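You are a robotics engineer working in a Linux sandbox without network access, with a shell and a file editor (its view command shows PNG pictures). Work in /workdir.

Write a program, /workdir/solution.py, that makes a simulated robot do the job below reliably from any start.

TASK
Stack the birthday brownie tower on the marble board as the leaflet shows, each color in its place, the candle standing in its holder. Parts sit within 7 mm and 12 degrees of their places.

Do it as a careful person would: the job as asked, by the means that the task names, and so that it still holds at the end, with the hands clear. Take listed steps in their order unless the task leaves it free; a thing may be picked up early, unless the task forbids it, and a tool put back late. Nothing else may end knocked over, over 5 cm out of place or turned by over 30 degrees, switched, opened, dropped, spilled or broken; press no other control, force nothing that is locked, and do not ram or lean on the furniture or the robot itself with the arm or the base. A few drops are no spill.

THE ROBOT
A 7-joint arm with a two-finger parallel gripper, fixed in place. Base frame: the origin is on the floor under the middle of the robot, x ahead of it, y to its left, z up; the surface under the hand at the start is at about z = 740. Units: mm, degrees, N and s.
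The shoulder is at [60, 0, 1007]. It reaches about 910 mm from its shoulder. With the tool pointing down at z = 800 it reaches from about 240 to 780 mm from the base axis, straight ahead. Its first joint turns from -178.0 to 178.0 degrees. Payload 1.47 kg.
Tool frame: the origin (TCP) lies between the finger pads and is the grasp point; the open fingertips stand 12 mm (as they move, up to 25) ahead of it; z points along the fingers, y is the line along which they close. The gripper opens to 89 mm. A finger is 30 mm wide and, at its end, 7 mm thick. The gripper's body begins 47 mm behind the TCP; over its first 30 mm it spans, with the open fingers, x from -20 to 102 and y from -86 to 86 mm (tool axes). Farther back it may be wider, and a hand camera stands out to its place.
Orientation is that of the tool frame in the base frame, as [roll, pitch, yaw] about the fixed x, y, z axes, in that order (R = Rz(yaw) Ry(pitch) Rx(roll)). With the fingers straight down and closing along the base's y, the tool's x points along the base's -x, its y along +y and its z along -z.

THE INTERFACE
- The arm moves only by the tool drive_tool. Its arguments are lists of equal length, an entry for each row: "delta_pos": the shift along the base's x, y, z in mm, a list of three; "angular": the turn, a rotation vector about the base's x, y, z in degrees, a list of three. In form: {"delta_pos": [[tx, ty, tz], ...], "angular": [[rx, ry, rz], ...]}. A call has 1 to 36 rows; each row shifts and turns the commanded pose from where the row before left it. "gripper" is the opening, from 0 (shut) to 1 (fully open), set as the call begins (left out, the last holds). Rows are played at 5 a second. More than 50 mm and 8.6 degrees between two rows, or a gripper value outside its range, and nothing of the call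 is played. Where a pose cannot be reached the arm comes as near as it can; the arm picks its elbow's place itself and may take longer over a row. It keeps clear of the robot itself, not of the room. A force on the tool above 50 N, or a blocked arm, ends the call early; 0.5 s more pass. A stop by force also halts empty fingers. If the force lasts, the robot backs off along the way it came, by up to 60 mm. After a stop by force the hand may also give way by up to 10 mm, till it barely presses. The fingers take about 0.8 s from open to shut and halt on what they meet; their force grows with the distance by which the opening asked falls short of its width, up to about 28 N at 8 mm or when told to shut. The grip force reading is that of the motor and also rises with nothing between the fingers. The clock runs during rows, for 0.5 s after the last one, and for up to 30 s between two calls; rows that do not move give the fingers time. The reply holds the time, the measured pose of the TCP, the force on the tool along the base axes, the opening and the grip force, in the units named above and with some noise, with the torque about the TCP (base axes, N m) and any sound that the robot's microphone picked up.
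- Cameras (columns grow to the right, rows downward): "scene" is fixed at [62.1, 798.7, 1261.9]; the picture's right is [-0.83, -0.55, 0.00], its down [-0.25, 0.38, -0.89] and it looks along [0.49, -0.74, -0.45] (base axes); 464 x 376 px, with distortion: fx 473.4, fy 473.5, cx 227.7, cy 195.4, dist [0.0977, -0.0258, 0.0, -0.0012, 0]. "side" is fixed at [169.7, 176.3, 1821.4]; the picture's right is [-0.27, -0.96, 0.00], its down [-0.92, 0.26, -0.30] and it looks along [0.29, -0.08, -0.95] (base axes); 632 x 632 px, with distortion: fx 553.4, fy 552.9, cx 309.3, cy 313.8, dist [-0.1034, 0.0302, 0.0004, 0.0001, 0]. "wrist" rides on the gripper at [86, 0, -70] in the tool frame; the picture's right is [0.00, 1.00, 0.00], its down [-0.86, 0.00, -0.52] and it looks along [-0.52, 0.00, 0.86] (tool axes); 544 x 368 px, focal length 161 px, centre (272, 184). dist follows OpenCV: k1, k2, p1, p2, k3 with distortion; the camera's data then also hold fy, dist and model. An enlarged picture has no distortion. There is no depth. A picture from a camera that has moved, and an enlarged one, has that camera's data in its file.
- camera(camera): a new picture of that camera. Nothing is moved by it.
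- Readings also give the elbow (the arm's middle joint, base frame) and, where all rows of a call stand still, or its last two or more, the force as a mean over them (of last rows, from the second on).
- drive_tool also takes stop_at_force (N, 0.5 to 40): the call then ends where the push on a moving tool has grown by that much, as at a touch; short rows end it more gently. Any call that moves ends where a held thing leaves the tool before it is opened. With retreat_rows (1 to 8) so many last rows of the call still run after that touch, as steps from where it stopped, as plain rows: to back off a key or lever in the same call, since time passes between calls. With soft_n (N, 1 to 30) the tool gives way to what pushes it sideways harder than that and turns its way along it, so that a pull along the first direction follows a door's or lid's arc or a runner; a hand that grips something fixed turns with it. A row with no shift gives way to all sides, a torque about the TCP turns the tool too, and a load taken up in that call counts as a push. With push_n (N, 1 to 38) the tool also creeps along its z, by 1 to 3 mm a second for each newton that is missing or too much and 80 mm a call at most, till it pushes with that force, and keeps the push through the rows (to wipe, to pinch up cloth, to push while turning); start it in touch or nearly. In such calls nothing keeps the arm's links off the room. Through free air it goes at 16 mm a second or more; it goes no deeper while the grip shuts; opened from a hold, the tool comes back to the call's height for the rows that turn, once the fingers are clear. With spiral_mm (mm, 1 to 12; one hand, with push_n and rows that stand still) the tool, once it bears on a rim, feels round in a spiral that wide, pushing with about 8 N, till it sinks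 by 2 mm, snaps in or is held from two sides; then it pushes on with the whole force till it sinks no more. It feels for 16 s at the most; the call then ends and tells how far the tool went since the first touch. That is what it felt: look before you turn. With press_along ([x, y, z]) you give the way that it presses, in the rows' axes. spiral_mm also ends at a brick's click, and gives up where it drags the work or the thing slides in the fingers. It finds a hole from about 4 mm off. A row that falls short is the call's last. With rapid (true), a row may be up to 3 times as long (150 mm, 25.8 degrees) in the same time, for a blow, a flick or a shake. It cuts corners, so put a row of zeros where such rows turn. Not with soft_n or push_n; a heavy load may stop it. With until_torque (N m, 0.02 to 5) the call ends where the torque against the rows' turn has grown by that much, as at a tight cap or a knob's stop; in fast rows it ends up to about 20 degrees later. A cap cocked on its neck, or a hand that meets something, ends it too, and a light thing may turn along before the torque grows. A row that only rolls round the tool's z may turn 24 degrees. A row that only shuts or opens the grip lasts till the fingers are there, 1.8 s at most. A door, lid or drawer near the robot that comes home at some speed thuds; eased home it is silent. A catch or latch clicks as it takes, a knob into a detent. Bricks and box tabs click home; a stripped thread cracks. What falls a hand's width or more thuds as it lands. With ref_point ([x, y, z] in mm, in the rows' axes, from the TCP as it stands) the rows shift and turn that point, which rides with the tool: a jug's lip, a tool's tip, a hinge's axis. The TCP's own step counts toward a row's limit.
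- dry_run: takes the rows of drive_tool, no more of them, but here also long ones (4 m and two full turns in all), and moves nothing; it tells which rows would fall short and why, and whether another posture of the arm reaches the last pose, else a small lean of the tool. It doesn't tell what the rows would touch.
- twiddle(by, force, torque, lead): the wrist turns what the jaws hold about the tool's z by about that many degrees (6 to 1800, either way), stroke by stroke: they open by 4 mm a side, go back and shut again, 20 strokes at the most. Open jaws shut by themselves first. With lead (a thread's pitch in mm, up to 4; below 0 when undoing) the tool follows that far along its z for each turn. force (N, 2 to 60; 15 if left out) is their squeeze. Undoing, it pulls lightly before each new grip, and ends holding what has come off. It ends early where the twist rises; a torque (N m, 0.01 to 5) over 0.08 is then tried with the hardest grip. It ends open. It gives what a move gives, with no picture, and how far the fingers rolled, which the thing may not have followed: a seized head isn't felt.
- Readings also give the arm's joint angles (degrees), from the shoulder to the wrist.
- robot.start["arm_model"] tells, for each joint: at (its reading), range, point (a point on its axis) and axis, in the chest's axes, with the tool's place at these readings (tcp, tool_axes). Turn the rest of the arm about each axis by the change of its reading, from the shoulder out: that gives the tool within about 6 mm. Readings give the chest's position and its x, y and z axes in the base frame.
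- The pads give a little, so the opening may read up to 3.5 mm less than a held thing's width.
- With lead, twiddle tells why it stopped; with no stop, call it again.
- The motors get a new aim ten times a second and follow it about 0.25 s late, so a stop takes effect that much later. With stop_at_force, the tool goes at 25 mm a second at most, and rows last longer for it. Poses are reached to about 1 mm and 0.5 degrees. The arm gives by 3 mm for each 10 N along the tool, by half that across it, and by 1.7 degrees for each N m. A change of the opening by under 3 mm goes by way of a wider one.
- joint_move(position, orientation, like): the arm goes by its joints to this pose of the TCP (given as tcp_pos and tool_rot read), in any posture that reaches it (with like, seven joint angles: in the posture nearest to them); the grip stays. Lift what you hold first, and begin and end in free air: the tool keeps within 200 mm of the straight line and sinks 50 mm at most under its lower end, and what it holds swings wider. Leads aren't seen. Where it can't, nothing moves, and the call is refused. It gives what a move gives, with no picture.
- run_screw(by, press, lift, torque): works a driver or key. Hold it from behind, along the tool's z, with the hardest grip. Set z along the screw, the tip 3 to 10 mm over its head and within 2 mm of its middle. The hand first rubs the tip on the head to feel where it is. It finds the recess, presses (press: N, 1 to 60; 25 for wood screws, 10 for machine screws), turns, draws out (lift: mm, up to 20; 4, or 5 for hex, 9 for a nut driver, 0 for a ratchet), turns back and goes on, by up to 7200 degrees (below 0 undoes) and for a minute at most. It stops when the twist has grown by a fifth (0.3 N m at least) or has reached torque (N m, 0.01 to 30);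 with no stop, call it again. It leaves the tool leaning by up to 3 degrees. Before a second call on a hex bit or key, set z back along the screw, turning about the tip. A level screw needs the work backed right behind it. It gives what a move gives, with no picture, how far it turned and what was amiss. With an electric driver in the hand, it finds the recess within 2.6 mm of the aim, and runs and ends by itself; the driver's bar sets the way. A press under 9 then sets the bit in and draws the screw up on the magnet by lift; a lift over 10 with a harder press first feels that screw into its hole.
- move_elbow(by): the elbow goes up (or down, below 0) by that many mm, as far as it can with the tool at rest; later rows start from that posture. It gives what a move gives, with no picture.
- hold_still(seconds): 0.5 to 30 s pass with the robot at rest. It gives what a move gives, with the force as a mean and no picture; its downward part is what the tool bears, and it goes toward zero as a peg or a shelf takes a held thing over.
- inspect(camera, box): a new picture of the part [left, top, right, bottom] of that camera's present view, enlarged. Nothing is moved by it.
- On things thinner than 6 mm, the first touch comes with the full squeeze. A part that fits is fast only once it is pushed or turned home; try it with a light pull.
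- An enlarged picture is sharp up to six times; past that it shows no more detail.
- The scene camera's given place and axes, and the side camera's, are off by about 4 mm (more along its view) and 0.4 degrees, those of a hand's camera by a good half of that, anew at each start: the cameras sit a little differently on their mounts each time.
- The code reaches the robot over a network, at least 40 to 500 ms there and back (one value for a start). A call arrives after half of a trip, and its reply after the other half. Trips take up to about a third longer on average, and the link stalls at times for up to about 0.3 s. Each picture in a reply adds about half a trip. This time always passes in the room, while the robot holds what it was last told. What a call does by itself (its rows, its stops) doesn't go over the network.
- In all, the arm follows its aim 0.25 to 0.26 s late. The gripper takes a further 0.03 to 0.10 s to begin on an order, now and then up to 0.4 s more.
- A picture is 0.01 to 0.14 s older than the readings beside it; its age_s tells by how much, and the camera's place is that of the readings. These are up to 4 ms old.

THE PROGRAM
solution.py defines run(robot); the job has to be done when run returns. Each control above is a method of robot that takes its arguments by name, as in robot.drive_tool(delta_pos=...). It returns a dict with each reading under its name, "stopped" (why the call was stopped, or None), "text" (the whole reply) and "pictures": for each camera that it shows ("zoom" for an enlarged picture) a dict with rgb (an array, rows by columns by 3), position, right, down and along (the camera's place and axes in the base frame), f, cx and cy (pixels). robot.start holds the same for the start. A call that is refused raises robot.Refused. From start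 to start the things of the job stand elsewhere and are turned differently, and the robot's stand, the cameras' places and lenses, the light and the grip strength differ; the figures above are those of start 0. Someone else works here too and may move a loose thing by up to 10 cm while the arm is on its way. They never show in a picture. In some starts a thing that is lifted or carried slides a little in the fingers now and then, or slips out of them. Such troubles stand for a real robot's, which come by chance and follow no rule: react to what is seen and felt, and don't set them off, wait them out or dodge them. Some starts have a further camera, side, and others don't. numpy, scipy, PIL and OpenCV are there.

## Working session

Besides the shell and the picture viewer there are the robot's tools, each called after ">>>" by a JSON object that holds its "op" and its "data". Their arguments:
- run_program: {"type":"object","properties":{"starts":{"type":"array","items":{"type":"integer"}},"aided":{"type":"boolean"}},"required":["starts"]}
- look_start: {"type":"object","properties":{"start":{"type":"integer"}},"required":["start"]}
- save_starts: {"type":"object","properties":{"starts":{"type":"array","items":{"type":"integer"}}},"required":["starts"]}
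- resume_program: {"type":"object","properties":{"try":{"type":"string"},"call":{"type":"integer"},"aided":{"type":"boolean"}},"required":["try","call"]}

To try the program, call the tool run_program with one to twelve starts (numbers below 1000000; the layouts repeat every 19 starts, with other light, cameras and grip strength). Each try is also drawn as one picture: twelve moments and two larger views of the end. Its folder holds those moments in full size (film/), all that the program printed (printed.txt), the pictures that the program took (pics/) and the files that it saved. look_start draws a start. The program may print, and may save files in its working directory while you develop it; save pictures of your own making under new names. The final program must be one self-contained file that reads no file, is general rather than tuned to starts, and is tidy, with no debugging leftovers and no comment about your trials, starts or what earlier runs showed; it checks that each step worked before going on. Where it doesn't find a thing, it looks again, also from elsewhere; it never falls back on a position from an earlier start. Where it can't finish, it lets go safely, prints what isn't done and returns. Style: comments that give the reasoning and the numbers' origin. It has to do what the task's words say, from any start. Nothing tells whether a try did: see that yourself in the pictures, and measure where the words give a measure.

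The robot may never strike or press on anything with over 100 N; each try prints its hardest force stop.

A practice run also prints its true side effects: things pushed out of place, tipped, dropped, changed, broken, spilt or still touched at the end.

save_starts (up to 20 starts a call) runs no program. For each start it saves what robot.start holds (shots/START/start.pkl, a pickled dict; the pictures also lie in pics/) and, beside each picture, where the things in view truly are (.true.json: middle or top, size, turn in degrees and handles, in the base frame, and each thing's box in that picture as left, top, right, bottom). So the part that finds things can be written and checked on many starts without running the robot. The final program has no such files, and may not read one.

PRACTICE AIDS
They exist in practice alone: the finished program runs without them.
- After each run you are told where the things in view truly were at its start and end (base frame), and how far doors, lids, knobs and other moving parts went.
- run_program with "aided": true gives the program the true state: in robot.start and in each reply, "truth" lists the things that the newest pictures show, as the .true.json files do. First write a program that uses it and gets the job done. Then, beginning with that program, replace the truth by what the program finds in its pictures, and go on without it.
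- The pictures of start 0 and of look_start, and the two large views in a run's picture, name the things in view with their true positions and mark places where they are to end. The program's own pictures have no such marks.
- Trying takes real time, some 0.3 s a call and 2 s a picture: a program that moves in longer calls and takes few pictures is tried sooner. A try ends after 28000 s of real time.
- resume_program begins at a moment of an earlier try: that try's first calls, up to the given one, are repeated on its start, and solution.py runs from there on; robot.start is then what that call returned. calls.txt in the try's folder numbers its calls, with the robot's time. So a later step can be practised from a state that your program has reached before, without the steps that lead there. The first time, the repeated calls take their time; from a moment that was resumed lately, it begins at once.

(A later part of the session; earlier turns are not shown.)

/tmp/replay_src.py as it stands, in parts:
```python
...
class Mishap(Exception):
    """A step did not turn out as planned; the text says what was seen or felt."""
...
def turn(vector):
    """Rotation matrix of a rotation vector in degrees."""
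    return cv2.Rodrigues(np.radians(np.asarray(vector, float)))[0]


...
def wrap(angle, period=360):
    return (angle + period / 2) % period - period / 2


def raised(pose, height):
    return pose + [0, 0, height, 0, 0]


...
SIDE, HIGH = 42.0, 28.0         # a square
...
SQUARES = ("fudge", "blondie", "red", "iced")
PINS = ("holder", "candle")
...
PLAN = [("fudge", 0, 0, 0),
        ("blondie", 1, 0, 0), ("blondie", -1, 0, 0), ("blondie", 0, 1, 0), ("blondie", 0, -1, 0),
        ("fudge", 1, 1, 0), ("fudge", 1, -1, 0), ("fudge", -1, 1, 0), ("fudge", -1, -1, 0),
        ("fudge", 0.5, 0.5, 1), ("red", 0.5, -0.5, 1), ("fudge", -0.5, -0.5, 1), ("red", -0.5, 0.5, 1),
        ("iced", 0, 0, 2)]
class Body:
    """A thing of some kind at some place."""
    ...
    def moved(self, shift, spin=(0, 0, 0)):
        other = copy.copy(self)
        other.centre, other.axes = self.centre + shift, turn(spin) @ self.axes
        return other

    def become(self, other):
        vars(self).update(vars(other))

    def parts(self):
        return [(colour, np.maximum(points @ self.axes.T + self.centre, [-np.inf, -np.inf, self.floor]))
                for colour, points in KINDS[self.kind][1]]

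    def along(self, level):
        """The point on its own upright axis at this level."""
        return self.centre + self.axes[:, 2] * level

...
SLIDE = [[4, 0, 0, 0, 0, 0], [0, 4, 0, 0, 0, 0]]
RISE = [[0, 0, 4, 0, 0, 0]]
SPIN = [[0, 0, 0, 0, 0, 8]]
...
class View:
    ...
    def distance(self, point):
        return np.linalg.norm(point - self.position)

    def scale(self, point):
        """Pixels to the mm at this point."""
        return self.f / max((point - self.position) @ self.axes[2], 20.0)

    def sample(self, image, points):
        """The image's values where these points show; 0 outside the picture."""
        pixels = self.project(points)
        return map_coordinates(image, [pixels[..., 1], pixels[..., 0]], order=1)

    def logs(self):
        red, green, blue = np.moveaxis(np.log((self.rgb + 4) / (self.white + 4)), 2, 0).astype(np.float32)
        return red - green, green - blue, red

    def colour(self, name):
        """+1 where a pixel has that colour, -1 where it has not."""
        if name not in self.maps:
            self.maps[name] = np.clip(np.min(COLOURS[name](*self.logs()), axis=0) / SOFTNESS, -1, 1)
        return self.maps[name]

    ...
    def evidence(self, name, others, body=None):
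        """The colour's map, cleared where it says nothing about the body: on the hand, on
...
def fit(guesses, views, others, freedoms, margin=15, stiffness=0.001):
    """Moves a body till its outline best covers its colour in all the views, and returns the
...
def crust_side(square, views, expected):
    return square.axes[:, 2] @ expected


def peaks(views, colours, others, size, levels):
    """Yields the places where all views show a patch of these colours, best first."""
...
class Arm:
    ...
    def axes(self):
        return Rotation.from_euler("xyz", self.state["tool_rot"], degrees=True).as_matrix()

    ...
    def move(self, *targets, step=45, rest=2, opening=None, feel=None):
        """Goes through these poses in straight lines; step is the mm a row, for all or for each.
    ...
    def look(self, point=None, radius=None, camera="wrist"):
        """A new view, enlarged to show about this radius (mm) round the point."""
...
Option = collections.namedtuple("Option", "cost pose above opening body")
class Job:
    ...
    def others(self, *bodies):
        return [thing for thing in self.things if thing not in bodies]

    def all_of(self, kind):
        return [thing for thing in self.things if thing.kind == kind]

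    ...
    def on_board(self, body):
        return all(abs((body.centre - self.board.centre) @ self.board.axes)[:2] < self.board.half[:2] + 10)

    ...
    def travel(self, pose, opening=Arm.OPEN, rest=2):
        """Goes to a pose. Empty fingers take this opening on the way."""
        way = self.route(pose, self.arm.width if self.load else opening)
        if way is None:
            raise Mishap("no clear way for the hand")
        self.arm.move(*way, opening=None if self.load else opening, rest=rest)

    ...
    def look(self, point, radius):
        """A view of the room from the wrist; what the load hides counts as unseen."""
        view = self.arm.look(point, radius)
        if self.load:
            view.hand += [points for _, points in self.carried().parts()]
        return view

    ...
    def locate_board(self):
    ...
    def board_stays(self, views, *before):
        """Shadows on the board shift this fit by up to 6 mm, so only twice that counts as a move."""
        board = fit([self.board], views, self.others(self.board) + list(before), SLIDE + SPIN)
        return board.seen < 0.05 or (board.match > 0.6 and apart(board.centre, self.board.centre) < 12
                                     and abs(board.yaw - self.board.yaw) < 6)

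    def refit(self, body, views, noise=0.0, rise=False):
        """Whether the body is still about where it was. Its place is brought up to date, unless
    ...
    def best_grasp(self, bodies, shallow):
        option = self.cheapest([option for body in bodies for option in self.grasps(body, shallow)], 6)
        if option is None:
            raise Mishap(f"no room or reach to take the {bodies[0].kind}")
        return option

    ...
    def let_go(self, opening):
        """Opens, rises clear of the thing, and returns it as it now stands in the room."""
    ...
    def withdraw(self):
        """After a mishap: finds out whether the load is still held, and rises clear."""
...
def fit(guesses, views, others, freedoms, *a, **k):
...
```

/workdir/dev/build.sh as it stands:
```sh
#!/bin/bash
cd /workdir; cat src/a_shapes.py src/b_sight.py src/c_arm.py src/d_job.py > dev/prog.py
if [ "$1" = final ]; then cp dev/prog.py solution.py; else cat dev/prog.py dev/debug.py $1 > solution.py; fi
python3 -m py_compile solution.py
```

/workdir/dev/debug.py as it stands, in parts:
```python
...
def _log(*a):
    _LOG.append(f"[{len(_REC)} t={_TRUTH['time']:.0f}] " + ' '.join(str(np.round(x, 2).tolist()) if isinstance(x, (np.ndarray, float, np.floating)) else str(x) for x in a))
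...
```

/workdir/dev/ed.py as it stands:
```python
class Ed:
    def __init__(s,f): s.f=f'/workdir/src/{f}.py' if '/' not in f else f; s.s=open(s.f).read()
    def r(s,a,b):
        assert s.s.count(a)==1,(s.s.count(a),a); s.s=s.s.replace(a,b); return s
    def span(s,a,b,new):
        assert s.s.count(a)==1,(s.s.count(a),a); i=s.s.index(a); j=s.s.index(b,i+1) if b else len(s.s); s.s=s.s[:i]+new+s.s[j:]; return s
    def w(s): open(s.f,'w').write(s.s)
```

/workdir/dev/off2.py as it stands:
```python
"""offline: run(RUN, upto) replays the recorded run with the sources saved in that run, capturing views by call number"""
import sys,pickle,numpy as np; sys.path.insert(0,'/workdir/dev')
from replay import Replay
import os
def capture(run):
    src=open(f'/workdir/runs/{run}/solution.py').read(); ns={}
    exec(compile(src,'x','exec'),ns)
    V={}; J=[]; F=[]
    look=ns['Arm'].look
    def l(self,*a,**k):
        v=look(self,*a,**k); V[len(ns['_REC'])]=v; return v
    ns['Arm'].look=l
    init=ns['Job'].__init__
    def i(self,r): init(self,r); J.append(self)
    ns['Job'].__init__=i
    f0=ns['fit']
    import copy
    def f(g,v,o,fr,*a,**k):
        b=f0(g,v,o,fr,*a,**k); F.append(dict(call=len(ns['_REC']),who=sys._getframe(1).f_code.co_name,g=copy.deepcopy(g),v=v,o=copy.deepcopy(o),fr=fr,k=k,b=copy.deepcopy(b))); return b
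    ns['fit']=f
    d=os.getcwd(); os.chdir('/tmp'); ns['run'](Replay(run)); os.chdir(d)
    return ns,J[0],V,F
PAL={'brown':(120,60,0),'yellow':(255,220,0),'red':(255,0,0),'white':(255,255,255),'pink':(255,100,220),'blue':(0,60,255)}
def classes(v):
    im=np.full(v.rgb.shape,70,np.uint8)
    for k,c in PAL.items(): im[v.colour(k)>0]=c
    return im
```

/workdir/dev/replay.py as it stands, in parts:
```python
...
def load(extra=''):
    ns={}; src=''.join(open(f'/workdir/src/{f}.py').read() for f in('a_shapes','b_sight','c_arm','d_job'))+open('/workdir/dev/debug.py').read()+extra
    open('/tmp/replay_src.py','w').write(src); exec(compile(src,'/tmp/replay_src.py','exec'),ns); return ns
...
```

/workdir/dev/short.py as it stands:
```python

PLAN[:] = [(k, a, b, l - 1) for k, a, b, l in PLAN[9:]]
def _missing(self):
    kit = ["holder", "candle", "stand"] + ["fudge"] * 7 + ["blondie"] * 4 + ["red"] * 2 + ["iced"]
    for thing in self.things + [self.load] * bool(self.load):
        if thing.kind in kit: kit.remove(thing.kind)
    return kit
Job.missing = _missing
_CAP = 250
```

```bash
cd /workdir && cat > /tmp/e.py <<'E'
import sys; sys.path.insert(0,'/workdir/dev')
from ed import Ed
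Ed('b_sight').span('def crust_side(','def peaks(','''def crust_side(square, views, others):
    """Above 0 if the crust is on the square's own upper face, below 0 if it is on the opposite
    one. The darkest fifth of a crust is a net of cracks, in pieces 16 to 24 mm across; that of
    any other face is specks of 5 to 9 mm."""
    steps = np.arange(-17, 17.1, 0.5)
    votes = []
    for view, side in itertools.product(views, (1, -1)):
        middle = square.along(side * HIGH / 2)
        face = middle + steps[:, None, None] * square.axes[:, 0] + steps[:, None] * square.axes[:, 1]
        frontal = side * square.axes[:, 2] @ (view.position - middle) > 0.55 * view.distance(middle)
        if frontal and view.sample(view.evidence(square.parts()[0][0], others, square), face).mean() > 0.5:
            dark = cv2.morphologyEx(view.sample(view.logs()[2], face), cv2.MORPH_BLACKHAT, np.ones((9, 9)))
            *_, width, height, area = cv2.connectedComponentsWithStats(np.uint8(dark >= np.percentile(dark, 80)))[2][1:].T
            votes.append(side * (np.average(np.hypot(width, height) / 2, weights=area) - 13))
    return np.mean(votes or [0])


''').w()
e=Ed('d_job')
e.r('''        self.trued = [0] * len(PLAN)
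''','''        self.taken = None       # the option by which the load was taken
        self.failed = []        # the poses of grasps that failed
        self.trued = [0] * len(PLAN)
''')
e.r('''        self.board.become(fit([board], [view], self.others(self.board), SLIDE + SPIN))
''','''        # If the board was moved, it was turned by the least that fits, and what stood on it went along.
        riders = [thing for thing in self.others(self.board) if thing.kind in SQUARES + PINS and self.on_board(thing)]
        board = fit([board], [view], self.others(self.board, *riders), SLIDE + SPIN)
        pivot, spin = self.board.centre, Z * wrap(board.yaw - self.board.yaw, 90)
        for thing in [self.board] + riders:
            thing.become(thing.moved(board.centre + turn(spin) @ (thing.centre - pivot) - thing.centre, spin))
''')
e.r('''        # The tower's squares hide one another, so they are judged in close views only.
        built = self.built()
        if not self.board_stays(views):
            self.locate_board()
            built = []
''','''        if not self.board_stays(views):
            self.locate_board()
''')
e.r('''        for thing in self.others(self.board, *self.all_of("leaflet"), *built):
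''','''        # The tower's squares hide one another, so they are judged in close views only.
        for thing in self.others(self.board, *self.all_of("leaflet"), *self.built()):
''')
e.r('''        if body.kind in SQUARES[:3] and crust_side(found, views, body.axes[:, 2]) < 0:
''','''        # A plain square has the same outline upside down. Where the crust can't be made out, it is where it was expected.
        if body.kind in SQUARES[:3] and crust_side(found, views, self.things) + 2 * found.axes[:, 2] @ body.axes[:, 2] < 0:
''')
e.r('''            for extra, pose, opening in ways:
                yield Option(cost + extra + apart''','''            for extra, pose, opening in ways:
                extra += 40 * sum(abs(pose - failed).max() < 12 for failed in self.failed)
                yield Option(cost + extra + apart''')
e.r('''        self.travel(option.above, option.opening)
        view = arm.look(body.centre, 50 if body.kind in PINS else 75)
        if not self.refit(body, [view], rise=body.kind in SQUARES and not shallow):
''','''        self.failed.append(option.pose)     # till it has worked
        self.travel(option.above, option.opening)
        view = arm.look(body.centre, 50 if body.kind in PINS else 75)
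        # The view of an upright hand is steep and near enough to tell a square's height too.
        if not self.refit(body, [view], rise=body.kind in SQUARES and not shallow and option.pose[4] == 0):
''')
e.r('''        _, pose, above, opening, _ = self.best_grasp([body], shallow)
''','''        self.failed.pop()
        _, pose, above, opening, _ = self.taken = self.best_grasp([body], shallow)
        self.failed.append(pose)
''')
e.r('''        self.things.remove(body)
        self.load = Body(body.kind, arm.axes.T''','''        self.failed.pop()
        self.things.remove(body)
        self.load = Body(body.kind, arm.axes.T''')
e.r('''        view = self.look(self.board.along(9 + HIGH), 110)
''','''        view = self.look(self.board.along(9 + HIGH), 110)
        if not self.board_stays([view]):
            raise Mishap("the board is no longer where it was")
''')
e.span('''    def retire(self):''','''

def run(robot)''','''    def put_back(self):
        self.travel(self.taken.above)
        self.arm.move(raised(self.taken.pose, -5), step=3, feel=3)
        self.let_go(self.taken.opening)

    def retire(self):
        """Sets down what the hand may still hold, and takes the hand out of the way."""
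        for release in (self.park, self.put_back, self.park):
            with suppress(Mishap, self.arm.robot.Refused):
                self.withdraw()
            with suppress(Mishap, self.arm.robot.Refused):
                if not self.load:
                    return
                release()
''')
e.w()
E
python3 /tmp/e.py; cat > /tmp/cr.py <<'E'
import sys,pickle,numpy as np; sys.path.insert(0,'/workdir/dev')
from off2 import capture
from replay import load
n2=load()
for run in sys.argv[1:]:
    ns,job,V,F=capture(run); r={}
    for f in F:
        b=f['b']
        if f['who']=='refit' and b.kind in('fudge','blondie','red') and b.seen>.85 and b.match>.9 and len(f['v'])==1 and f['v'][0].scale(b.centre)>2:
            r.setdefault(b.kind,[]).append(n2['crust_side'](b,f['v'],f['o']))
    print('>>',run,{k:(len(v),np.round(np.sort(v)[:4],0).tolist(),round(np.median(v))) for k,v in r.items()})
E
python3 /tmp/cr.py 018_start100 018_start101 018_start102 018_start103 018_start104 018_start105 016_start17 016_start22 2>&1 | grep '>>\|Error'
```

```text
>> 018_start100 {'fudge': (16, [0.0, 1.0, 1.0, 1.0], 5), 'blondie': (10, [3.0, 4.0, 4.0, 5.0], 6), 'red': (5, [5.0, 8.0, 8.0, 10.0], 8)}
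>> 018_start101 {'fudge': (18, [-0.0, 0.0, 1.0, 2.0], 5), 'blondie': (8, [2.0, 4.0, 6.0, 7.0], 7), 'red': (5, [6.0, 6.0, 9.0, 10.0], 9)}
>> 018_start102 {'fudge': (16, [0.0, 2.0, 2.0, 2.0], 3), 'blondie': (9, [2.0, 4.0, 5.0, 5.0], 7), 'red': (6, [8.0, 9.0, 10.0, 10.0], 10)}
>> 018_start103 {'fudge': (18, [-0.0, 1.0, 1.0, 1.0], 4), 'blondie': (8, [1.0, 7.0, 7.0, 8.0], 8), 'red': (5, [8.0, 9.0, 10.0, 11.0], 10)}
>> 018_start104 {'fudge': (17, [-2.0, -0.0, 2.0, 2.0], 6), 'blondie': (8, [0.0, 2.0, 4.0, 7.0], 7), 'red': (5, [7.0, 8.0, 10.0, 10.0], 10)}
>> 018_start105 {'fudge': (23, [-1.0, 1.0, 1.0, 2.0], 8), 'blondie': (8, [-0.0, 2.0, 5.0, 5.0], 6), 'red': (5, [6.0, 8.0, 9.0, 9.0], 9)}
>> 016_start17 {'fudge': (16, [-1.0, 1.0, 1.0, 2.0], 4), 'red': (5, [6.0, 7.0, 9.0, 10.0], 9), 'blondie': (8, [1.0, 4.0, 4.0, 6.0], 8)}
>> 016_start22 {'fudge': (18, [-1.0, -1.0, 1.0, 2.0], 6), 'blondie': (8, [2.0, 5.0, 6.0, 7.0], 7), 'red': (3, [8.0, 8.0, 9.0], 8)}
```

```bash
cd /workdir && cat > /tmp/cr2.py <<'E'
import sys,pickle,numpy as np; sys.path.insert(0,'/workdir/dev')
from off2 import capture
from replay import load
n2=load(); S=[]
g=np.arange(-17,17.1,.5)
def add(kind,b,v,lab,src):
    for sg in (1,-1):
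        n=b.axes[:,2]*sg; c=b.centre+n*14; cs=n@(v.position-c)/v.distance(c)
        if cs>.55:
            P=c+g[:,None,None]*b.axes[:,0]+g[None,:,None]*b.axes[:,1]
            if v.sample(v.colour(b.parts()[0][0]),P).mean()>.5:
                S.append(dict(kind=kind,lab=lab if lab is not None else sg>0,L=np.dstack([v.sample(m,P) for m in v.logs()]),scale=v.scale(c),cs=cs,src=src))
for run in sys.argv[1:]:
    ns,job,V,F=capture(run)
    for f in F:
        b=f['b']
        if f['who']=='refit' and b.kind in('fudge','blondie','red') and b.seen>.85 and b.match>.9 and len(f['v'])==1 and f['v'][0].scale(b.centre)>2: add(b.kind,b,f['v'][0],True,run)
for d in pickle.load(open('/tmp/faces.pkl','rb')):
    if d['kind']!='iced':
        for x in d['views']:
            v=n2['View'].__new__(n2['View']); v.__dict__.update(x); v.maps={}
            add(d['kind'],n2['Body'](d['kind'],d['centre'],d['axes']),v,{0:True,180:False,90:None}[d['tilt']],'ex')
pickle.dump(S,open('/tmp/S.pkl','wb'))
E
python3 /tmp/cr2.py 018_start100 018_start101 018_start102 018_start103 018_start104 018_start105 016_start17 016_start22 >/dev/null 2>&1
cat > /tmp/cr3.py <<'E'
import pickle,numpy as np,cv2
S=pickle.load(open('/tmp/S.pkl','rb'))
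G=lambda L,s:cv2.GaussianBlur(L,(0,0),s) if s else L
def ext(L,s,q,k=9):
    d=cv2.morphologyEx(G(L,s),cv2.MORPH_BLACKHAT,np.ones((k,k)))
    *_,w,h,a=cv2.connectedComponentsWithStats(np.uint8(d>=np.percentile(d,q)))[2][1:].T
    return np.average(np.hypot(w,h)/2,weights=a)
def ratio(L,a,b,c,d): return (G(L,c)-G(L,d))[4:-4,4:-4].std()/(G(L,a)-G(L,b))[4:-4,4:-4].std()
def band(L,c,d): return 100*(G(L,c)-G(L,d))[4:-4,4:-4].std()
def bh(L,s,k,q=90): return 100*np.percentile(cv2.morphologyEx(G(L,s),cv2.MORPH_BLACKHAT,np.ones((k,k))),q)
def line(L,n=17):
    d=cv2.morphologyEx(L,cv2.MORPH_BLACKHAT,np.ones((9,9))); o=[]
    for a in np.radians(range(0,180,15)):
        k=np.zeros((n,n),np.uint8); r=n//2; dx,dy=round(r*np.cos(a)),round(r*np.sin(a)); cv2.line(k,(r-dx,r-dy),(r+dx,r+dy),1)
        o.append(cv2.morphologyEx(d,cv2.MORPH_OPEN,k))
    return np.max(o,0),d
Fs={'e0,80':lambda L:ext(L,0,80),'e0,75':lambda L:ext(L,0,75),'e0,70':lambda L:ext(L,0,70),'e1,75':lambda L:ext(L,1,75),'e1,80,13':lambda L:ext(L,1,80,13),
'ratio':lambda L:ratio(L,0,2,2,5),'band2,5':lambda L:band(L,2,5),'bh2,13':lambda L:bh(L,2,13),'bh2.5,17':lambda L:bh(L,2.5,17),
'line11':lambda L:100*np.percentile(line(L,11)[0],90),'line17':lambda L:100*np.percentile(line(L,17)[0],92),'liner':lambda L:(lambda o,d:np.percentile(o,92)/np.percentile(d,92))(*line(L,13))}
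for n,f in Fs.items():
    o=n.ljust(9)
    for k in('fudge','blondie','red'):
        p=np.array([f(s['L'][...,2]) for s in S if s['kind']==k and s['lab']]); q=np.array([f(s['L'][...,2]) for s in S if s['kind']==k and not s['lab']])
        o+=f" | {k[:3]} crumb {q.min():.2f}-{q.max():.2f} crust {p.min():.2f},{np.percentile(p,5):.2f},{np.median(p):.2f}"
    print(o)
for k in('fudge','blondie','red'):
  for lab in (1,0):
    A=np.array([np.median(s['L'],axis=(0,1)) for s in S if s['kind']==k and s['lab']==lab]); print(k,lab,len(A),np.round(A.min(0),2),np.round(A.max(0),2))
E
python3 /tmp/cr3.py
```

```text
e0,80     | fud crumb 6.90-8.75 crust 10.74,12.98,18.14 | blo crumb 5.13-6.54 crust 12.99,14.50,19.98 | red crumb 6.67-8.26 crust 17.99,18.68,21.98
e0,75     | fud crumb 8.07-12.28 crust 15.40,17.64,24.80 | blo crumb 6.58-7.85 crust 18.75,19.74,24.22 | red crumb 7.95-9.69 crust 21.91,22.40,28.05
e0,70     | fud crumb 9.20-14.54 crust 18.49,22.88,30.14 | blo crumb 7.84-11.13 crust 22.34,23.44,35.17 | red crumb 8.35-12.04 crust 24.54,25.63,35.85
e1,75     | fud crumb 8.32-12.54 crust 12.22,15.78,22.80 | blo crumb 6.23-7.24 crust 16.68,19.14,24.26 | red crumb 8.29-9.98 crust 21.91,22.17,33.86
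e1,80,13  | fud crumb 6.79-11.69 crust 12.05,14.20,16.98 | blo crumb 5.19-5.91 crust 13.80,14.40,19.71 | red crumb 7.02-10.94 crust 17.92,19.17,22.78
ratio     | fud crumb 0.73-0.82 crust 0.84,0.88,1.01 | blo crumb 0.70-0.74 crust 0.80,0.81,0.89 | red crumb 0.75-0.82 crust 0.92,0.93,1.03
band2,5   | fud crumb 1.35-1.59 crust 2.12,2.39,2.86 | blo crumb 1.81-1.90 crust 2.16,2.20,2.39 | red crumb 1.69-1.89 crust 3.21,3.41,3.71
bh2,13    | fud crumb 3.17-4.49 crust 5.64,6.07,7.60 | blo crumb 4.77-5.19 crust 5.48,5.74,6.22 | red crumb 4.57-5.81 crust 8.60,9.10,9.97
bh2.5,17  | fud crumb 2.70-3.87 crust 6.55,7.30,8.54 | blo crumb 4.09-4.51 crust 5.74,5.93,6.56 | red crumb 3.89-6.51 crust 8.94,9.67,10.96
line11    | fud crumb 4.89-5.95 crust 6.27,7.38,9.26 | blo crumb 5.50-6.14 crust 7.17,7.47,8.23 | red crumb 6.37-7.15 crust 10.76,11.04,12.31
line17    | fud crumb 3.77-4.86 crust 5.49,6.38,8.06 | blo crumb 3.67-4.33 crust 5.67,5.89,6.68 | red crumb 4.70-5.76 crust 9.08,9.65,10.41
liner     | fud crumb 0.63-0.69 crust 0.60,0.67,0.75 | blo crumb 0.48-0.53 crust 0.64,0.67,0.71 | red crumb 0.59-0.64 crust 0.69,0.72,0.79
fudge 1 151 [ 0.12 -0.01 -1.25] [ 0.33  0.16 -0.67]
fudge 0 12 [ 0.2   0.02 -1.44] [ 0.25  0.05 -1.17]
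blondie 1 73 [ 0.16  0.32 -0.49] [ 0.21  0.43 -0.02]
blondie 0 12 [ 0.22  0.48 -0.24] [ 0.24  0.5  -0.  ]
red 1 49 [ 0.52 -0.05 -1.04] [ 0.76  0.06 -0.28]
red 0 10 [ 0.74 -0.05 -1.04] [ 1.   -0.02 -0.65]
```

```bash
cd /workdir && cat > /tmp/e.py <<'E'
import sys; sys.path.insert(0,'/workdir/dev')
from ed import Ed
Ed('b_sight').r('''one. The darkest fifth of a crust is a net of cracks, in pieces 16 to 24 mm across; that of
    any other face is specks of 5 to 9 mm."""''','''one. The darkest third of a crust is a net of cracks, in pieces of 20 mm and more across;
    that of any other face is specks, in clumps of less than 15 mm."""''').r('percentile(dark, 80)','percentile(dark, 70)').r('weights=area) - 13','weights=area) - 17.5').w()
E
python3 /tmp/e.py; cat > /tmp/cfg.py <<'E'
_DROPS={1:[('fudge',2,1.0,30,0),('iced',1,0.3,60,20)],3:[('red',1,1.0,20,10),('candle',1,0.3,30,0)],5:[('blondie',1,0.5,60,25),('holder',1,0.4,80,0)]}
E
cat dev/short.py | head -3; python3 - <<'E'
import re
print(open('/workdir/runs/019_start115/solution.py').read()[-400:])
E
```

```text
PLAN[:] = [(k, a, b, l - 1) for k, a, b, l in PLAN[9:]]
def _missing(self):
]
    _todo[:] = _DROPS.get(_LAY[min(_LAY, key=lambda k: apart(k, b))], []); _count.clear()
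    _run2(robot)
_CAP = 700
_DROPS = {0: [('fudge', 1, 0.3, 20, -30), ('red', 1, 0.6, 10, 0), ('holder', 1, 0.3, 20, 0)],
          1: [('fudge', 2, 0.9, 10, 0), ('iced', 1, 0.75, 10, 0), ('candle', 1, 0.4, 10, 0)],
          3: [('red', 1, 0.1, 10, 35), ('iced', 1, 0.3, 40, 40), ('holder', 1, 0.8, 0, 0)]}
```

```bash
cd /workdir && dev/build.sh
```

```text
(no output)
```

>>> {"op": "run_program", "data": {"starts": [120,133,134,135,136,137], "aided": true}}

```text
start 120: the program ran to its end; ended at 43 s after 25 calls; force stops 0; side effects: none; picture: runs/021_start120/film.png
truly, at the start (base frame, mm): marble board middle [582.0, 0.0, 749.0], turned -100.0 degrees; fudge brownie middle [553.0, 292.0, 758.0], turned -69.0 degrees; blondie middle [592.0, -335.0, 758.0], turned -76.0 degrees; blondie middle [497.0, 426.0, 758.0], turned -66.0 degrees; blondie middle [501.0, -283.0, 758.0], turned -78.0 degrees; blondie middle [652.0, 254.0, 758.0], turned -71.0 degrees; fudge brownie middle [557.0, -193.0, 758.0], turned -73.0 degrees; fudge brownie middle [595.0, 389.0, 758.0], turned -65.0 degrees; fudge brownie middle [518.0, -353.0, 758.0], turned -76.0 degrees; fudge brownie middle [525.0, 359.0, 758.0], turned -64.0 degrees; red velvet square middle [536.0, -424.0, 758.0], turned -76.0 degrees; fudge brownie middle [624.0, 321.0, 758.0], turned -62.0 degrees; fudge brownie middle [575.0, -264.0, 758.0], turned -79.0 degrees; red velvet square middle [483.0, -212.0, 758.0], turned -75.0 degrees; iced square middle [582.0, 225.0, 758.0], turned -67.0 degrees; candle holder middle [707.0, -209.0, 762.0], turned -80.0 degrees
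truly, at the end (base frame, mm): marble board middle [582.0, 0.0, 749.0], turned -100.0 degrees; fudge brownie middle [553.0, 292.0, 758.0], turned -69.0 degrees; blondie middle [592.0, -335.0, 758.0], turned -76.0 degrees; blondie middle [497.0, 426.0, 758.0], turned -66.0 degrees; blondie middle [501.0, -283.0, 758.0], turned -78.0 degrees; blondie middle [652.0, 254.0, 758.0], turned -71.0 degrees; fudge brownie middle [557.0, -193.0, 758.0], turned -73.0 degrees; fudge brownie middle [595.0, 389.0, 758.0], turned -65.0 degrees; fudge brownie middle [518.0, -353.0, 758.0], turned -76.0 degrees; fudge brownie middle [525.0, 359.0, 758.0], turned -64.0 degrees; red velvet square middle [536.0, -424.0, 758.0], turned -76.0 degrees; fudge brownie middle [624.0, 321.0, 758.0], turned -62.0 degrees; fudge brownie middle [575.0, -264.0, 758.0], turned -79.0 degrees; red velvet square middle [483.0, -212.0, 758.0], turned -75.0 degrees; iced square middle [582.0, 225.0, 758.0], turned -67.0 degrees; candle holder middle [707.0, -209.0, 762.0], turned -80.0 degrees
 1396, in g
    r = f(self, *a, **k)
  File "solution.py", line 1174, in fill
    self.fetch(choices)
    ~~~~~~~~~~^^^^^^^^^
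  File "solution.py", line 1396, in g
    r = f(self, *a, **k)
  File "solution.py", line 997, in fetch
    if not self.refit(body, [view], rise=body.kind in SQUARES and not shallow and option.pose[4] == 0):
           ~~~~~~~~~~^^^^^^^^^^^^^^^^^^^^^^^^^^^^^^^^^^^^^^^^^^^^^^^^^^^^^^^^^^^^^^^^^^^^^^^^^^^^^^^^^
  File "solution.py", line 876, in refit
    found = fit([body], views, self.others(body), SLIDE + SPIN + RISE * rise)
                                                                 ~~~~~^~~~~~
TypeError: can't multiply sequence by non-int of type 'numpy.bool'

calls 25 t 43 cpu 3

start 133: the program ran to its end; ended at 50 s after 25 calls; force stops 0; side effects: none; picture: runs/021_start133/film.png
truly, at the start (base frame, mm): marble board middle [584.0, 3.0, 749.0], turned -91.0 degrees; fudge brownie middle [457.0, 292.0, 758.0], turned -101.0 degrees; blondie middle [648.0, -344.0, 758.0], turned -76.0 degrees; blondie middle [482.0, 436.0, 758.0], turned -98.0 degrees; blondie middle [557.0, -291.0, 758.0], turned -79.0 degrees; blondie middle [520.0, 208.0, 758.0], turned -103.0 degrees; fudge brownie middle [613.0, -202.0, 758.0], turned -73.0 degrees; fudge brownie middle [545.0, 351.0, 758.0], turned -98.0 degrees; fudge brownie middle [574.0, -362.0, 758.0], turned -76.0 degrees; fudge brownie middle [470.0, 364.0, 758.0], turned -96.0 degrees; red velvet square middle [591.0, -433.0, 758.0], turned -76.0 degrees; fudge brownie middle [532.0, 280.0, 758.0], turned -95.0 degrees; fudge brownie middle [630.0, -273.0, 758.0], turned -79.0 degrees; red velvet square middle [539.0, -220.0, 758.0], turned -76.0 degrees; iced square middle [445.0, 220.0, 758.0], turned -100.0 degrees; candle holder middle [788.0, -157.0, 762.0], turned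 -93.0 degrees
truly, at the end (base frame, mm): marble board middle [584.0, 3.0, 749.0], turned -91.0 degrees; fudge brownie middle [457.0, 292.0, 758.0], turned -101.0 degrees; blondie middle [648.0, -344.0, 758.0], turned -76.0 degrees; blondie middle [482.0, 436.0, 758.0], turned -98.0 degrees; blondie middle [557.0, -291.0, 758.0], turned -79.0 degrees; blondie middle [520.0, 208.0, 758.0], turned -103.0 degrees; fudge brownie middle [613.0, -202.0, 758.0], turned -73.0 degrees; fudge brownie middle [545.0, 351.0, 758.0], turned -98.0 degrees; fudge brownie middle [574.0, -362.0, 758.0], turned -76.0 degrees; fudge brownie middle [470.0, 364.0, 758.0], turned -96.0 degrees; red velvet square middle [591.0, -433.0, 758.0], turned -76.0 degrees; fudge brownie middle [532.0, 280.0, 758.0], turned -95.0 degrees; fudge brownie middle [630.0, -273.0, 758.0], turned -79.0 degrees; red velvet square middle [539.0, -220.0, 758.0], turned -76.0 degrees; iced square middle [445.0, 220.0, 758.0], turned -100.0 degrees; candle holder middle [788.0, -157.0, 762.0], turned -93.0 degrees
 1396, in g
    r = f(self, *a, **k)
  File "solution.py", line 1174, in fill
    self.fetch(choices)
    ~~~~~~~~~~^^^^^^^^^
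  File "solution.py", line 1396, in g
    r = f(self, *a, **k)
  File "solution.py", line 997, in fetch
    if not self.refit(body, [view], rise=body.kind in SQUARES and not shallow and option.pose[4] == 0):
           ~~~~~~~~~~^^^^^^^^^^^^^^^^^^^^^^^^^^^^^^^^^^^^^^^^^^^^^^^^^^^^^^^^^^^^^^^^^^^^^^^^^^^^^^^^^
  File "solution.py", line 876, in refit
    found = fit([body], views, self.others(body), SLIDE + SPIN + RISE * rise)
                                                                 ~~~~~^~~~~~
TypeError: can't multiply sequence by non-int of type 'numpy.bool'

calls 25 t 49 cpu 4

start 134: the program ran to its end; ended at 49 s after 25 calls; force stops 0; side effects: none; picture: runs/021_start134/film.png
truly, at the start (base frame, mm): marble board middle [587.0, -4.0, 749.0], turned -90.0 degrees; fudge brownie middle [502.0, 280.0, 758.0], turned -90.0 degrees; blondie middle [614.0, -373.0, 758.0], turned -96.0 degrees; blondie middle [498.0, 426.0, 758.0], turned -87.0 degrees; blondie middle [547.0, -292.0, 758.0], turned -99.0 degrees; blondie middle [579.0, 209.0, 758.0], turned -92.0 degrees; fudge brownie middle [631.0, -228.0, 758.0], turned -94.0 degrees; fudge brownie middle [576.0, 355.0, 758.0], turned -87.0 degrees; fudge brownie middle [539.0, -365.0, 758.0], turned -96.0 degrees; fudge brownie middle [500.0, 353.0, 758.0], turned -85.0 degrees; red velvet square middle [530.0, -437.0, 758.0], turned -96.0 degrees; fudge brownie middle [578.0, 282.0, 758.0], turned -84.0 degrees; fudge brownie middle [622.0, -301.0, 758.0], turned -100.0 degrees; red velvet square middle [555.0, -220.0, 758.0], turned -96.0 degrees; iced square middle [503.0, 207.0, 758.0], turned -89.0 degrees; candle holder middle [802.0, -156.0, 762.0], turned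 -64.0 degrees
truly, at the end (base frame, mm): marble board middle [587.0, -4.0, 749.0], turned -90.0 degrees; fudge brownie middle [502.0, 280.0, 758.0], turned -90.0 degrees; blondie middle [614.0, -373.0, 758.0], turned -96.0 degrees; blondie middle [498.0, 426.0, 758.0], turned -87.0 degrees; blondie middle [547.0, -292.0, 758.0], turned -99.0 degrees; blondie middle [579.0, 209.0, 758.0], turned -92.0 degrees; fudge brownie middle [631.0, -228.0, 758.0], turned -94.0 degrees; fudge brownie middle [576.0, 355.0, 758.0], turned -87.0 degrees; fudge brownie middle [539.0, -365.0, 758.0], turned -96.0 degrees; fudge brownie middle [500.0, 353.0, 758.0], turned -85.0 degrees; red velvet square middle [530.0, -437.0, 758.0], turned -96.0 degrees; fudge brownie middle [578.0, 282.0, 758.0], turned -84.0 degrees; fudge brownie middle [622.0, -301.0, 758.0], turned -100.0 degrees; red velvet square middle [555.0, -220.0, 758.0], turned -96.0 degrees; iced square middle [503.0, 207.0, 758.0], turned -89.0 degrees; candle holder middle [802.0, -156.0, 762.0], turned -64.0 degrees
 1396, in g
    r = f(self, *a, **k)
  File "solution.py", line 1174, in fill
    self.fetch(choices)
    ~~~~~~~~~~^^^^^^^^^
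  File "solution.py", line 1396, in g
    r = f(self, *a, **k)
  File "solution.py", line 997, in fetch
    if not self.refit(body, [view], rise=body.kind in SQUARES and not shallow and option.pose[4] == 0):
           ~~~~~~~~~~^^^^^^^^^^^^^^^^^^^^^^^^^^^^^^^^^^^^^^^^^^^^^^^^^^^^^^^^^^^^^^^^^^^^^^^^^^^^^^^^^
  File "solution.py", line 876, in refit
    found = fit([body], views, self.others(body), SLIDE + SPIN + RISE * rise)
                                                                 ~~~~~^~~~~~
TypeError: can't multiply sequence by non-int of type 'numpy.bool'

calls 25 t 49 cpu 3

start 135: the program ran to its end; ended at 42 s after 25 calls; force stops 0; side effects: none; picture: runs/021_start135/film.png
truly, at the start (base frame, mm): marble board middle [653.0, 6.0, 749.0], turned -92.0 degrees; fudge brownie middle [572.0, 253.0, 758.0], turned -84.0 degrees; blondie middle [587.0, -364.0, 758.0], turned -78.0 degrees; blondie middle [555.0, 398.0, 758.0], turned -82.0 degrees; blondie middle [498.0, -308.0, 758.0], turned -80.0 degrees; blondie middle [656.0, 189.0, 758.0], turned -87.0 degrees; fudge brownie middle [557.0, -221.0, 758.0], turned -75.0 degrees; fudge brownie middle [639.0, 334.0, 758.0], turned -81.0 degrees; fudge brownie middle [513.0, -380.0, 758.0], turned -78.0 degrees; fudge brownie middle [563.0, 325.0, 758.0], turned -80.0 degrees; red velvet square middle [528.0, -451.0, 758.0], turned -77.0 degrees; fudge brownie middle [648.0, 262.0, 758.0], turned -78.0 degrees; fudge brownie middle [572.0, -292.0, 758.0], turned -81.0 degrees; red velvet square middle [482.0, -237.0, 758.0], turned -77.0 degrees; iced square middle [581.0, 180.0, 758.0], turned -83.0 degrees; candle holder middle [800.0, -155.0, 762.0], turned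 -101.0 degrees
truly, at the end (base frame, mm): marble board middle [653.0, 6.0, 749.0], turned -92.0 degrees; fudge brownie middle [572.0, 253.0, 758.0], turned -84.0 degrees; blondie middle [587.0, -364.0, 758.0], turned -78.0 degrees; blondie middle [555.0, 398.0, 758.0], turned -82.0 degrees; blondie middle [498.0, -308.0, 758.0], turned -80.0 degrees; blondie middle [656.0, 189.0, 758.0], turned -87.0 degrees; fudge brownie middle [557.0, -221.0, 758.0], turned -75.0 degrees; fudge brownie middle [639.0, 334.0, 758.0], turned -81.0 degrees; fudge brownie middle [513.0, -380.0, 758.0], turned -78.0 degrees; fudge brownie middle [563.0, 325.0, 758.0], turned -80.0 degrees; red velvet square middle [528.0, -451.0, 758.0], turned -77.0 degrees; fudge brownie middle [648.0, 262.0, 758.0], turned -78.0 degrees; fudge brownie middle [572.0, -292.0, 758.0], turned -81.0 degrees; red velvet square middle [482.0, -237.0, 758.0], turned -77.0 degrees; iced square middle [581.0, 180.0, 758.0], turned -83.0 degrees; candle holder middle [800.0, -155.0, 762.0], turned -101.0 degrees
 1396, in g
    r = f(self, *a, **k)
  File "solution.py", line 1174, in fill
    self.fetch(choices)
    ~~~~~~~~~~^^^^^^^^^
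  File "solution.py", line 1396, in g
    r = f(self, *a, **k)
  File "solution.py", line 997, in fetch
    if not self.refit(body, [view], rise=body.kind in SQUARES and not shallow and option.pose[4] == 0):
           ~~~~~~~~~~^^^^^^^^^^^^^^^^^^^^^^^^^^^^^^^^^^^^^^^^^^^^^^^^^^^^^^^^^^^^^^^^^^^^^^^^^^^^^^^^^
  File "solution.py", line 876, in refit
    found = fit([body], views, self.others(body), SLIDE + SPIN + RISE * rise)
                                                                 ~~~~~^~~~~~
TypeError: can't multiply sequence by non-int of type 'numpy.bool'

calls 25 t 41 cpu 3

start 136: the program ran to its end; ended at 53 s after 29 calls; force stops 0; side effects: none; picture: runs/021_start136/film.png
truly, at the start (base frame, mm): marble board middle [618.0, 16.0, 749.0], turned -88.0 degrees; fudge brownie middle [537.0, 274.0, 758.0], turned -73.0 degrees; blondie middle [578.0, -333.0, 758.0], turned -68.0 degrees; blondie middle [491.0, 412.0, 758.0], turned -70.0 degrees; blondie middle [480.0, -294.0, 758.0], turned -70.0 degrees; blondie middle [632.0, 228.0, 758.0], turned -75.0 degrees; fudge brownie middle [522.0, -198.0, 758.0], turned -65.0 degrees; fudge brownie middle [586.0, 367.0, 758.0], turned -70.0 degrees; fudge brownie middle [507.0, -362.0, 758.0], turned -68.0 degrees; fudge brownie middle [514.0, 343.0, 758.0], turned -68.0 degrees; red velvet square middle [535.0, -430.0, 758.0], turned -67.0 degrees; fudge brownie middle [609.0, 298.0, 758.0], turned -67.0 degrees; fudge brownie middle [550.0, -266.0, 758.0], turned -71.0 degrees; red velvet square middle [452.0, -227.0, 758.0], turned -67.0 degrees; iced square middle [560.0, 204.0, 758.0], turned -72.0 degrees; candle holder middle [834.0, -130.0, 762.0], turned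 -95.0 degrees
truly, at the end (base frame, mm): marble board middle [618.0, 16.0, 749.0], turned -88.0 degrees; fudge brownie middle [537.0, 274.0, 758.0], turned -73.0 degrees; blondie middle [578.0, -333.0, 758.0], turned -68.0 degrees; blondie middle [491.0, 412.0, 758.0], turned -70.0 degrees; blondie middle [480.0, -294.0, 758.0], turned -70.0 degrees; blondie middle [632.0, 228.0, 758.0], turned -75.0 degrees; fudge brownie middle [522.0, -198.0, 758.0], turned -65.0 degrees; fudge brownie middle [586.0, 367.0, 758.0], turned -70.0 degrees; fudge brownie middle [507.0, -362.0, 758.0], turned -68.0 degrees; fudge brownie middle [514.0, 343.0, 758.0], turned -68.0 degrees; red velvet square middle [535.0, -430.0, 758.0], turned -67.0 degrees; fudge brownie middle [609.0, 298.0, 758.0], turned -67.0 degrees; fudge brownie middle [550.0, -266.0, 758.0], turned -71.0 degrees; red velvet square middle [452.0, -227.0, 758.0], turned -67.0 degrees; iced square middle [560.0, 204.0, 758.0], turned -72.0 degrees; candle holder middle [834.0, -130.0, 762.0], turned -95.0 degrees
 1396, in g
    r = f(self, *a, **k)
  File "solution.py", line 1174, in fill
    self.fetch(choices)
    ~~~~~~~~~~^^^^^^^^^
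  File "solution.py", line 1396, in g
    r = f(self, *a, **k)
  File "solution.py", line 997, in fetch
    if not self.refit(body, [view], rise=body.kind in SQUARES and not shallow and option.pose[4] == 0):
           ~~~~~~~~~~^^^^^^^^^^^^^^^^^^^^^^^^^^^^^^^^^^^^^^^^^^^^^^^^^^^^^^^^^^^^^^^^^^^^^^^^^^^^^^^^^
  File "solution.py", line 876, in refit
    found = fit([body], views, self.others(body), SLIDE + SPIN + RISE * rise)
                                                                 ~~~~~^~~~~~
TypeError: can't multiply sequence by non-int of type 'numpy.bool'

calls 29 t 52 cpu 3

start 137: the program ran to its end; ended at 51 s after 29 calls; force stops 0; side effects: none; picture: runs/021_start137/film.png
truly, at the start (base frame, mm): marble board middle [607.0, 6.0, 749.0], turned -95.0 degrees; fudge brownie middle [524.0, 266.0, 758.0], turned -92.0 degrees; blondie middle [538.0, -351.0, 758.0], turned -84.0 degrees; blondie middle [525.0, 412.0, 758.0], turned -89.0 degrees; blondie middle [455.0, -285.0, 758.0], turned -87.0 degrees; blondie middle [600.0, 192.0, 758.0], turned -94.0 degrees; fudge brownie middle [524.0, -206.0, 758.0], turned -82.0 degrees; fudge brownie middle [600.0, 338.0, 758.0], turned -89.0 degrees; fudge brownie middle [462.0, -358.0, 758.0], turned -84.0 degrees; fudge brownie middle [524.0, 339.0, 758.0], turned -87.0 degrees; red velvet square middle [469.0, -431.0, 758.0], turned -84.0 degrees; fudge brownie middle [600.0, 265.0, 758.0], turned -86.0 degrees; fudge brownie middle [531.0, -278.0, 758.0], turned -87.0 degrees; red velvet square middle [448.0, -213.0, 758.0], turned -84.0 degrees; iced square middle [524.0, 193.0, 758.0], turned -90.0 degrees; candle holder middle [731.0, -206.0, 762.0], turned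 -95.0 degrees
truly, at the end (base frame, mm): marble board middle [607.0, 6.0, 749.0], turned -95.0 degrees; fudge brownie middle [524.0, 266.0, 758.0], turned -92.0 degrees; blondie middle [538.0, -351.0, 758.0], turned -84.0 degrees; blondie middle [525.0, 412.0, 758.0], turned -89.0 degrees; blondie middle [455.0, -285.0, 758.0], turned -87.0 degrees; blondie middle [600.0, 192.0, 758.0], turned -94.0 degrees; fudge brownie middle [524.0, -206.0, 758.0], turned -82.0 degrees; fudge brownie middle [600.0, 338.0, 758.0], turned -89.0 degrees; fudge brownie middle [462.0, -358.0, 758.0], turned -84.0 degrees; fudge brownie middle [524.0, 339.0, 758.0], turned -87.0 degrees; red velvet square middle [469.0, -431.0, 758.0], turned -84.0 degrees; fudge brownie middle [600.0, 265.0, 758.0], turned -86.0 degrees; fudge brownie middle [531.0, -278.0, 758.0], turned -87.0 degrees; red velvet square middle [448.0, -213.0, 758.0], turned -84.0 degrees; iced square middle [524.0, 193.0, 758.0], turned -90.0 degrees; candle holder middle [731.0, -206.0, 762.0], turned -95.0 degrees
 1396, in g
    r = f(self, *a, **k)
  File "solution.py", line 1174, in fill
    self.fetch(choices)
    ~~~~~~~~~~^^^^^^^^^
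  File "solution.py", line 1396, in g
    r = f(self, *a, **k)
  File "solution.py", line 997, in fetch
    if not self.refit(body, [view], rise=body.kind in SQUARES and not shallow and option.pose[4] == 0):
           ~~~~~~~~~~^^^^^^^^^^^^^^^^^^^^^^^^^^^^^^^^^^^^^^^^^^^^^^^^^^^^^^^^^^^^^^^^^^^^^^^^^^^^^^^^^
  File "solution.py", line 876, in refit
    found = fit([body], views, self.others(body), SLIDE + SPIN + RISE * rise)
                                                                 ~~~~~^~~~~~
TypeError: can't multiply sequence by non-int of type 'numpy.bool'

calls 29 t 51 cpu 3
```

```bash
cd /workdir && cat > /tmp/e.py <<'E'
import sys; sys.path.insert(0,'/workdir/dev')
from ed import Ed
e=Ed('d_job')
e.r('SLIDE + SPIN + RISE * rise)','SLIDE + SPIN + (RISE if rise else []))')
e.r('''            except (Mishap, self.arm.robot.Refused) as mishap:
                print("Looking again:", mishap)
''','''            except Exception as mishap:     # a refused call or an unusable picture calls for a new look too
                print(f"Looking again ({type(mishap).__name__}): {mishap}")
''')
e.w()
Ed('/workdir/dev/debug.py').r('''        except Mishap as m:
            _log('!!', name, m); raise''','''        except Exception as m:
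            _log('!!', name, m if isinstance(m, Mishap) else _tb.format_exc()[-500:]); raise''').w()
E
python3 /tmp/e.py; python3 dev/replay.py 021_start136 | tail -3; python3 dev/replay.py 020_start126 | tail -3;  grep -c . /tmp/trace.txt; tail -5 /tmp/trace.txt | cut -c1-200; dev/build.sh
```

```text
SystemExit: diverged at 29: drive_tool

calls 30 t 52 cpu 3
SystemExit: diverged at 35: hold_still

calls 35 t 72 cpu 3
82
  File "/workdir/dev/replay.py", line 21, in call
    if s.i>=len(s.rec) or s.rec[s.i][0]!=name: raise SystemExit(f'diverged at {s.i}: {name}')
                                               ^^^^^^^^^^^^^^^^^^^^^^^^^^^^^^^^^^^^^^^^^^^^^^
SystemExit: diverged at 35: hold_still
```

>>> {"op": "run_program", "data": {"starts": [120], "aided": true}}

```text
start 120: the program ran to its end; ended at 452 s after 334 calls; force stops 0; side effects: none; picture: runs/022_start120/film.png
truly, at the start (base frame, mm): marble board middle [582.0, 0.0, 749.0], turned -100.0 degrees; fudge brownie middle [553.0, 292.0, 758.0], turned -69.0 degrees; blondie middle [592.0, -335.0, 758.0], turned -76.0 degrees; blondie middle [497.0, 426.0, 758.0], turned -66.0 degrees; blondie middle [501.0, -283.0, 758.0], turned -78.0 degrees; blondie middle [652.0, 254.0, 758.0], turned -71.0 degrees; fudge brownie middle [557.0, -193.0, 758.0], turned -73.0 degrees; fudge brownie middle [595.0, 389.0, 758.0], turned -65.0 degrees; fudge brownie middle [518.0, -353.0, 758.0], turned -76.0 degrees; fudge brownie middle [525.0, 359.0, 758.0], turned -64.0 degrees; red velvet square middle [536.0, -424.0, 758.0], turned -76.0 degrees; fudge brownie middle [624.0, 321.0, 758.0], turned -62.0 degrees; fudge brownie middle [575.0, -264.0, 758.0], turned -79.0 degrees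; red velvet square middle [483.0, -212.0, 758.0], turned -75.0 degrees; iced square middle [582.0, 225.0, 758.0], turned -67.0 degrees; candle holder middle [707.0, -209.0, 762.0], turned -80.0 degrees
truly, at the end (base frame, mm): marble board middle [582.0, 0.0, 749.0], turned -100.0 degrees; fudge brownie middle [627.0, -70.0, 772.0], turned -100.0 degrees; blondie middle [591.0, 55.0, 772.0], turned -10.0 degrees; blondie middle [572.0, -57.0, 772.0], turned -10.0 degrees; blondie middle [524.0, 9.0, 772.0], turned -100.0 degrees; blondie middle [636.0, -10.0, 772.0], turned -100.0 degrees; fudge brownie middle [582.0, 0.0, 772.0], turned -100.0 degrees; fudge brownie middle [617.0, 22.0, 800.0], turned -100.0 degrees; fudge brownie middle [550.0, -23.0, 800.0], turned -100.0 degrees; fudge brownie middle [517.0, -50.0, 772.0], turned -101.0 degrees; red velvet square middle [556.0, 34.0, 800.0], turned -10.0 degrees; fudge brownie middle [652.0, 45.0, 772.0], turned -10.0 degrees; fudge brownie middle [537.0, 68.0, 772.0], turned -100.0 degrees; red velvet square middle [606.0, -33.0, 800.0], turned -10.0 degrees; iced square middle [581.0, 0.0, 828.0], turned -100.0 degrees; candle holder middle [581.0, 0.0, 842.0], turned -44.0 degrees
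The tower stands, with holder and candle.
off: 0.0 2.1 2.1 1.4 0.9 4.2 4.2 2.3 3.9 2.3 0.9 1.0 3.0 1.0 1.0
calls 333 t 452 cpu 10
```

```bash
cd /workdir && cp dev/prog.py dev/good3.py; cat > /tmp/cfg.py <<'E'
_DROPS = {0: [('fudge', 1, 0.3, 20, -30), ('red', 1, 0.6, 10, 0), ('holder', 1, 0.3, 20, 0)],
          1: [('fudge', 2, 0.9, 10, 0), ('iced', 1, 0.75, 10, 0), ('candle', 1, 0.4, 10, 0)],
          3: [('red', 1, 0.1, 10, 35), ('iced', 1, 0.3, 40, 40), ('holder', 1, 0.8, 0, 0)]}
E
dev/build.sh "dev/short.py dev/drop.py /tmp/cfg.py"
```

```text
(no output)
```

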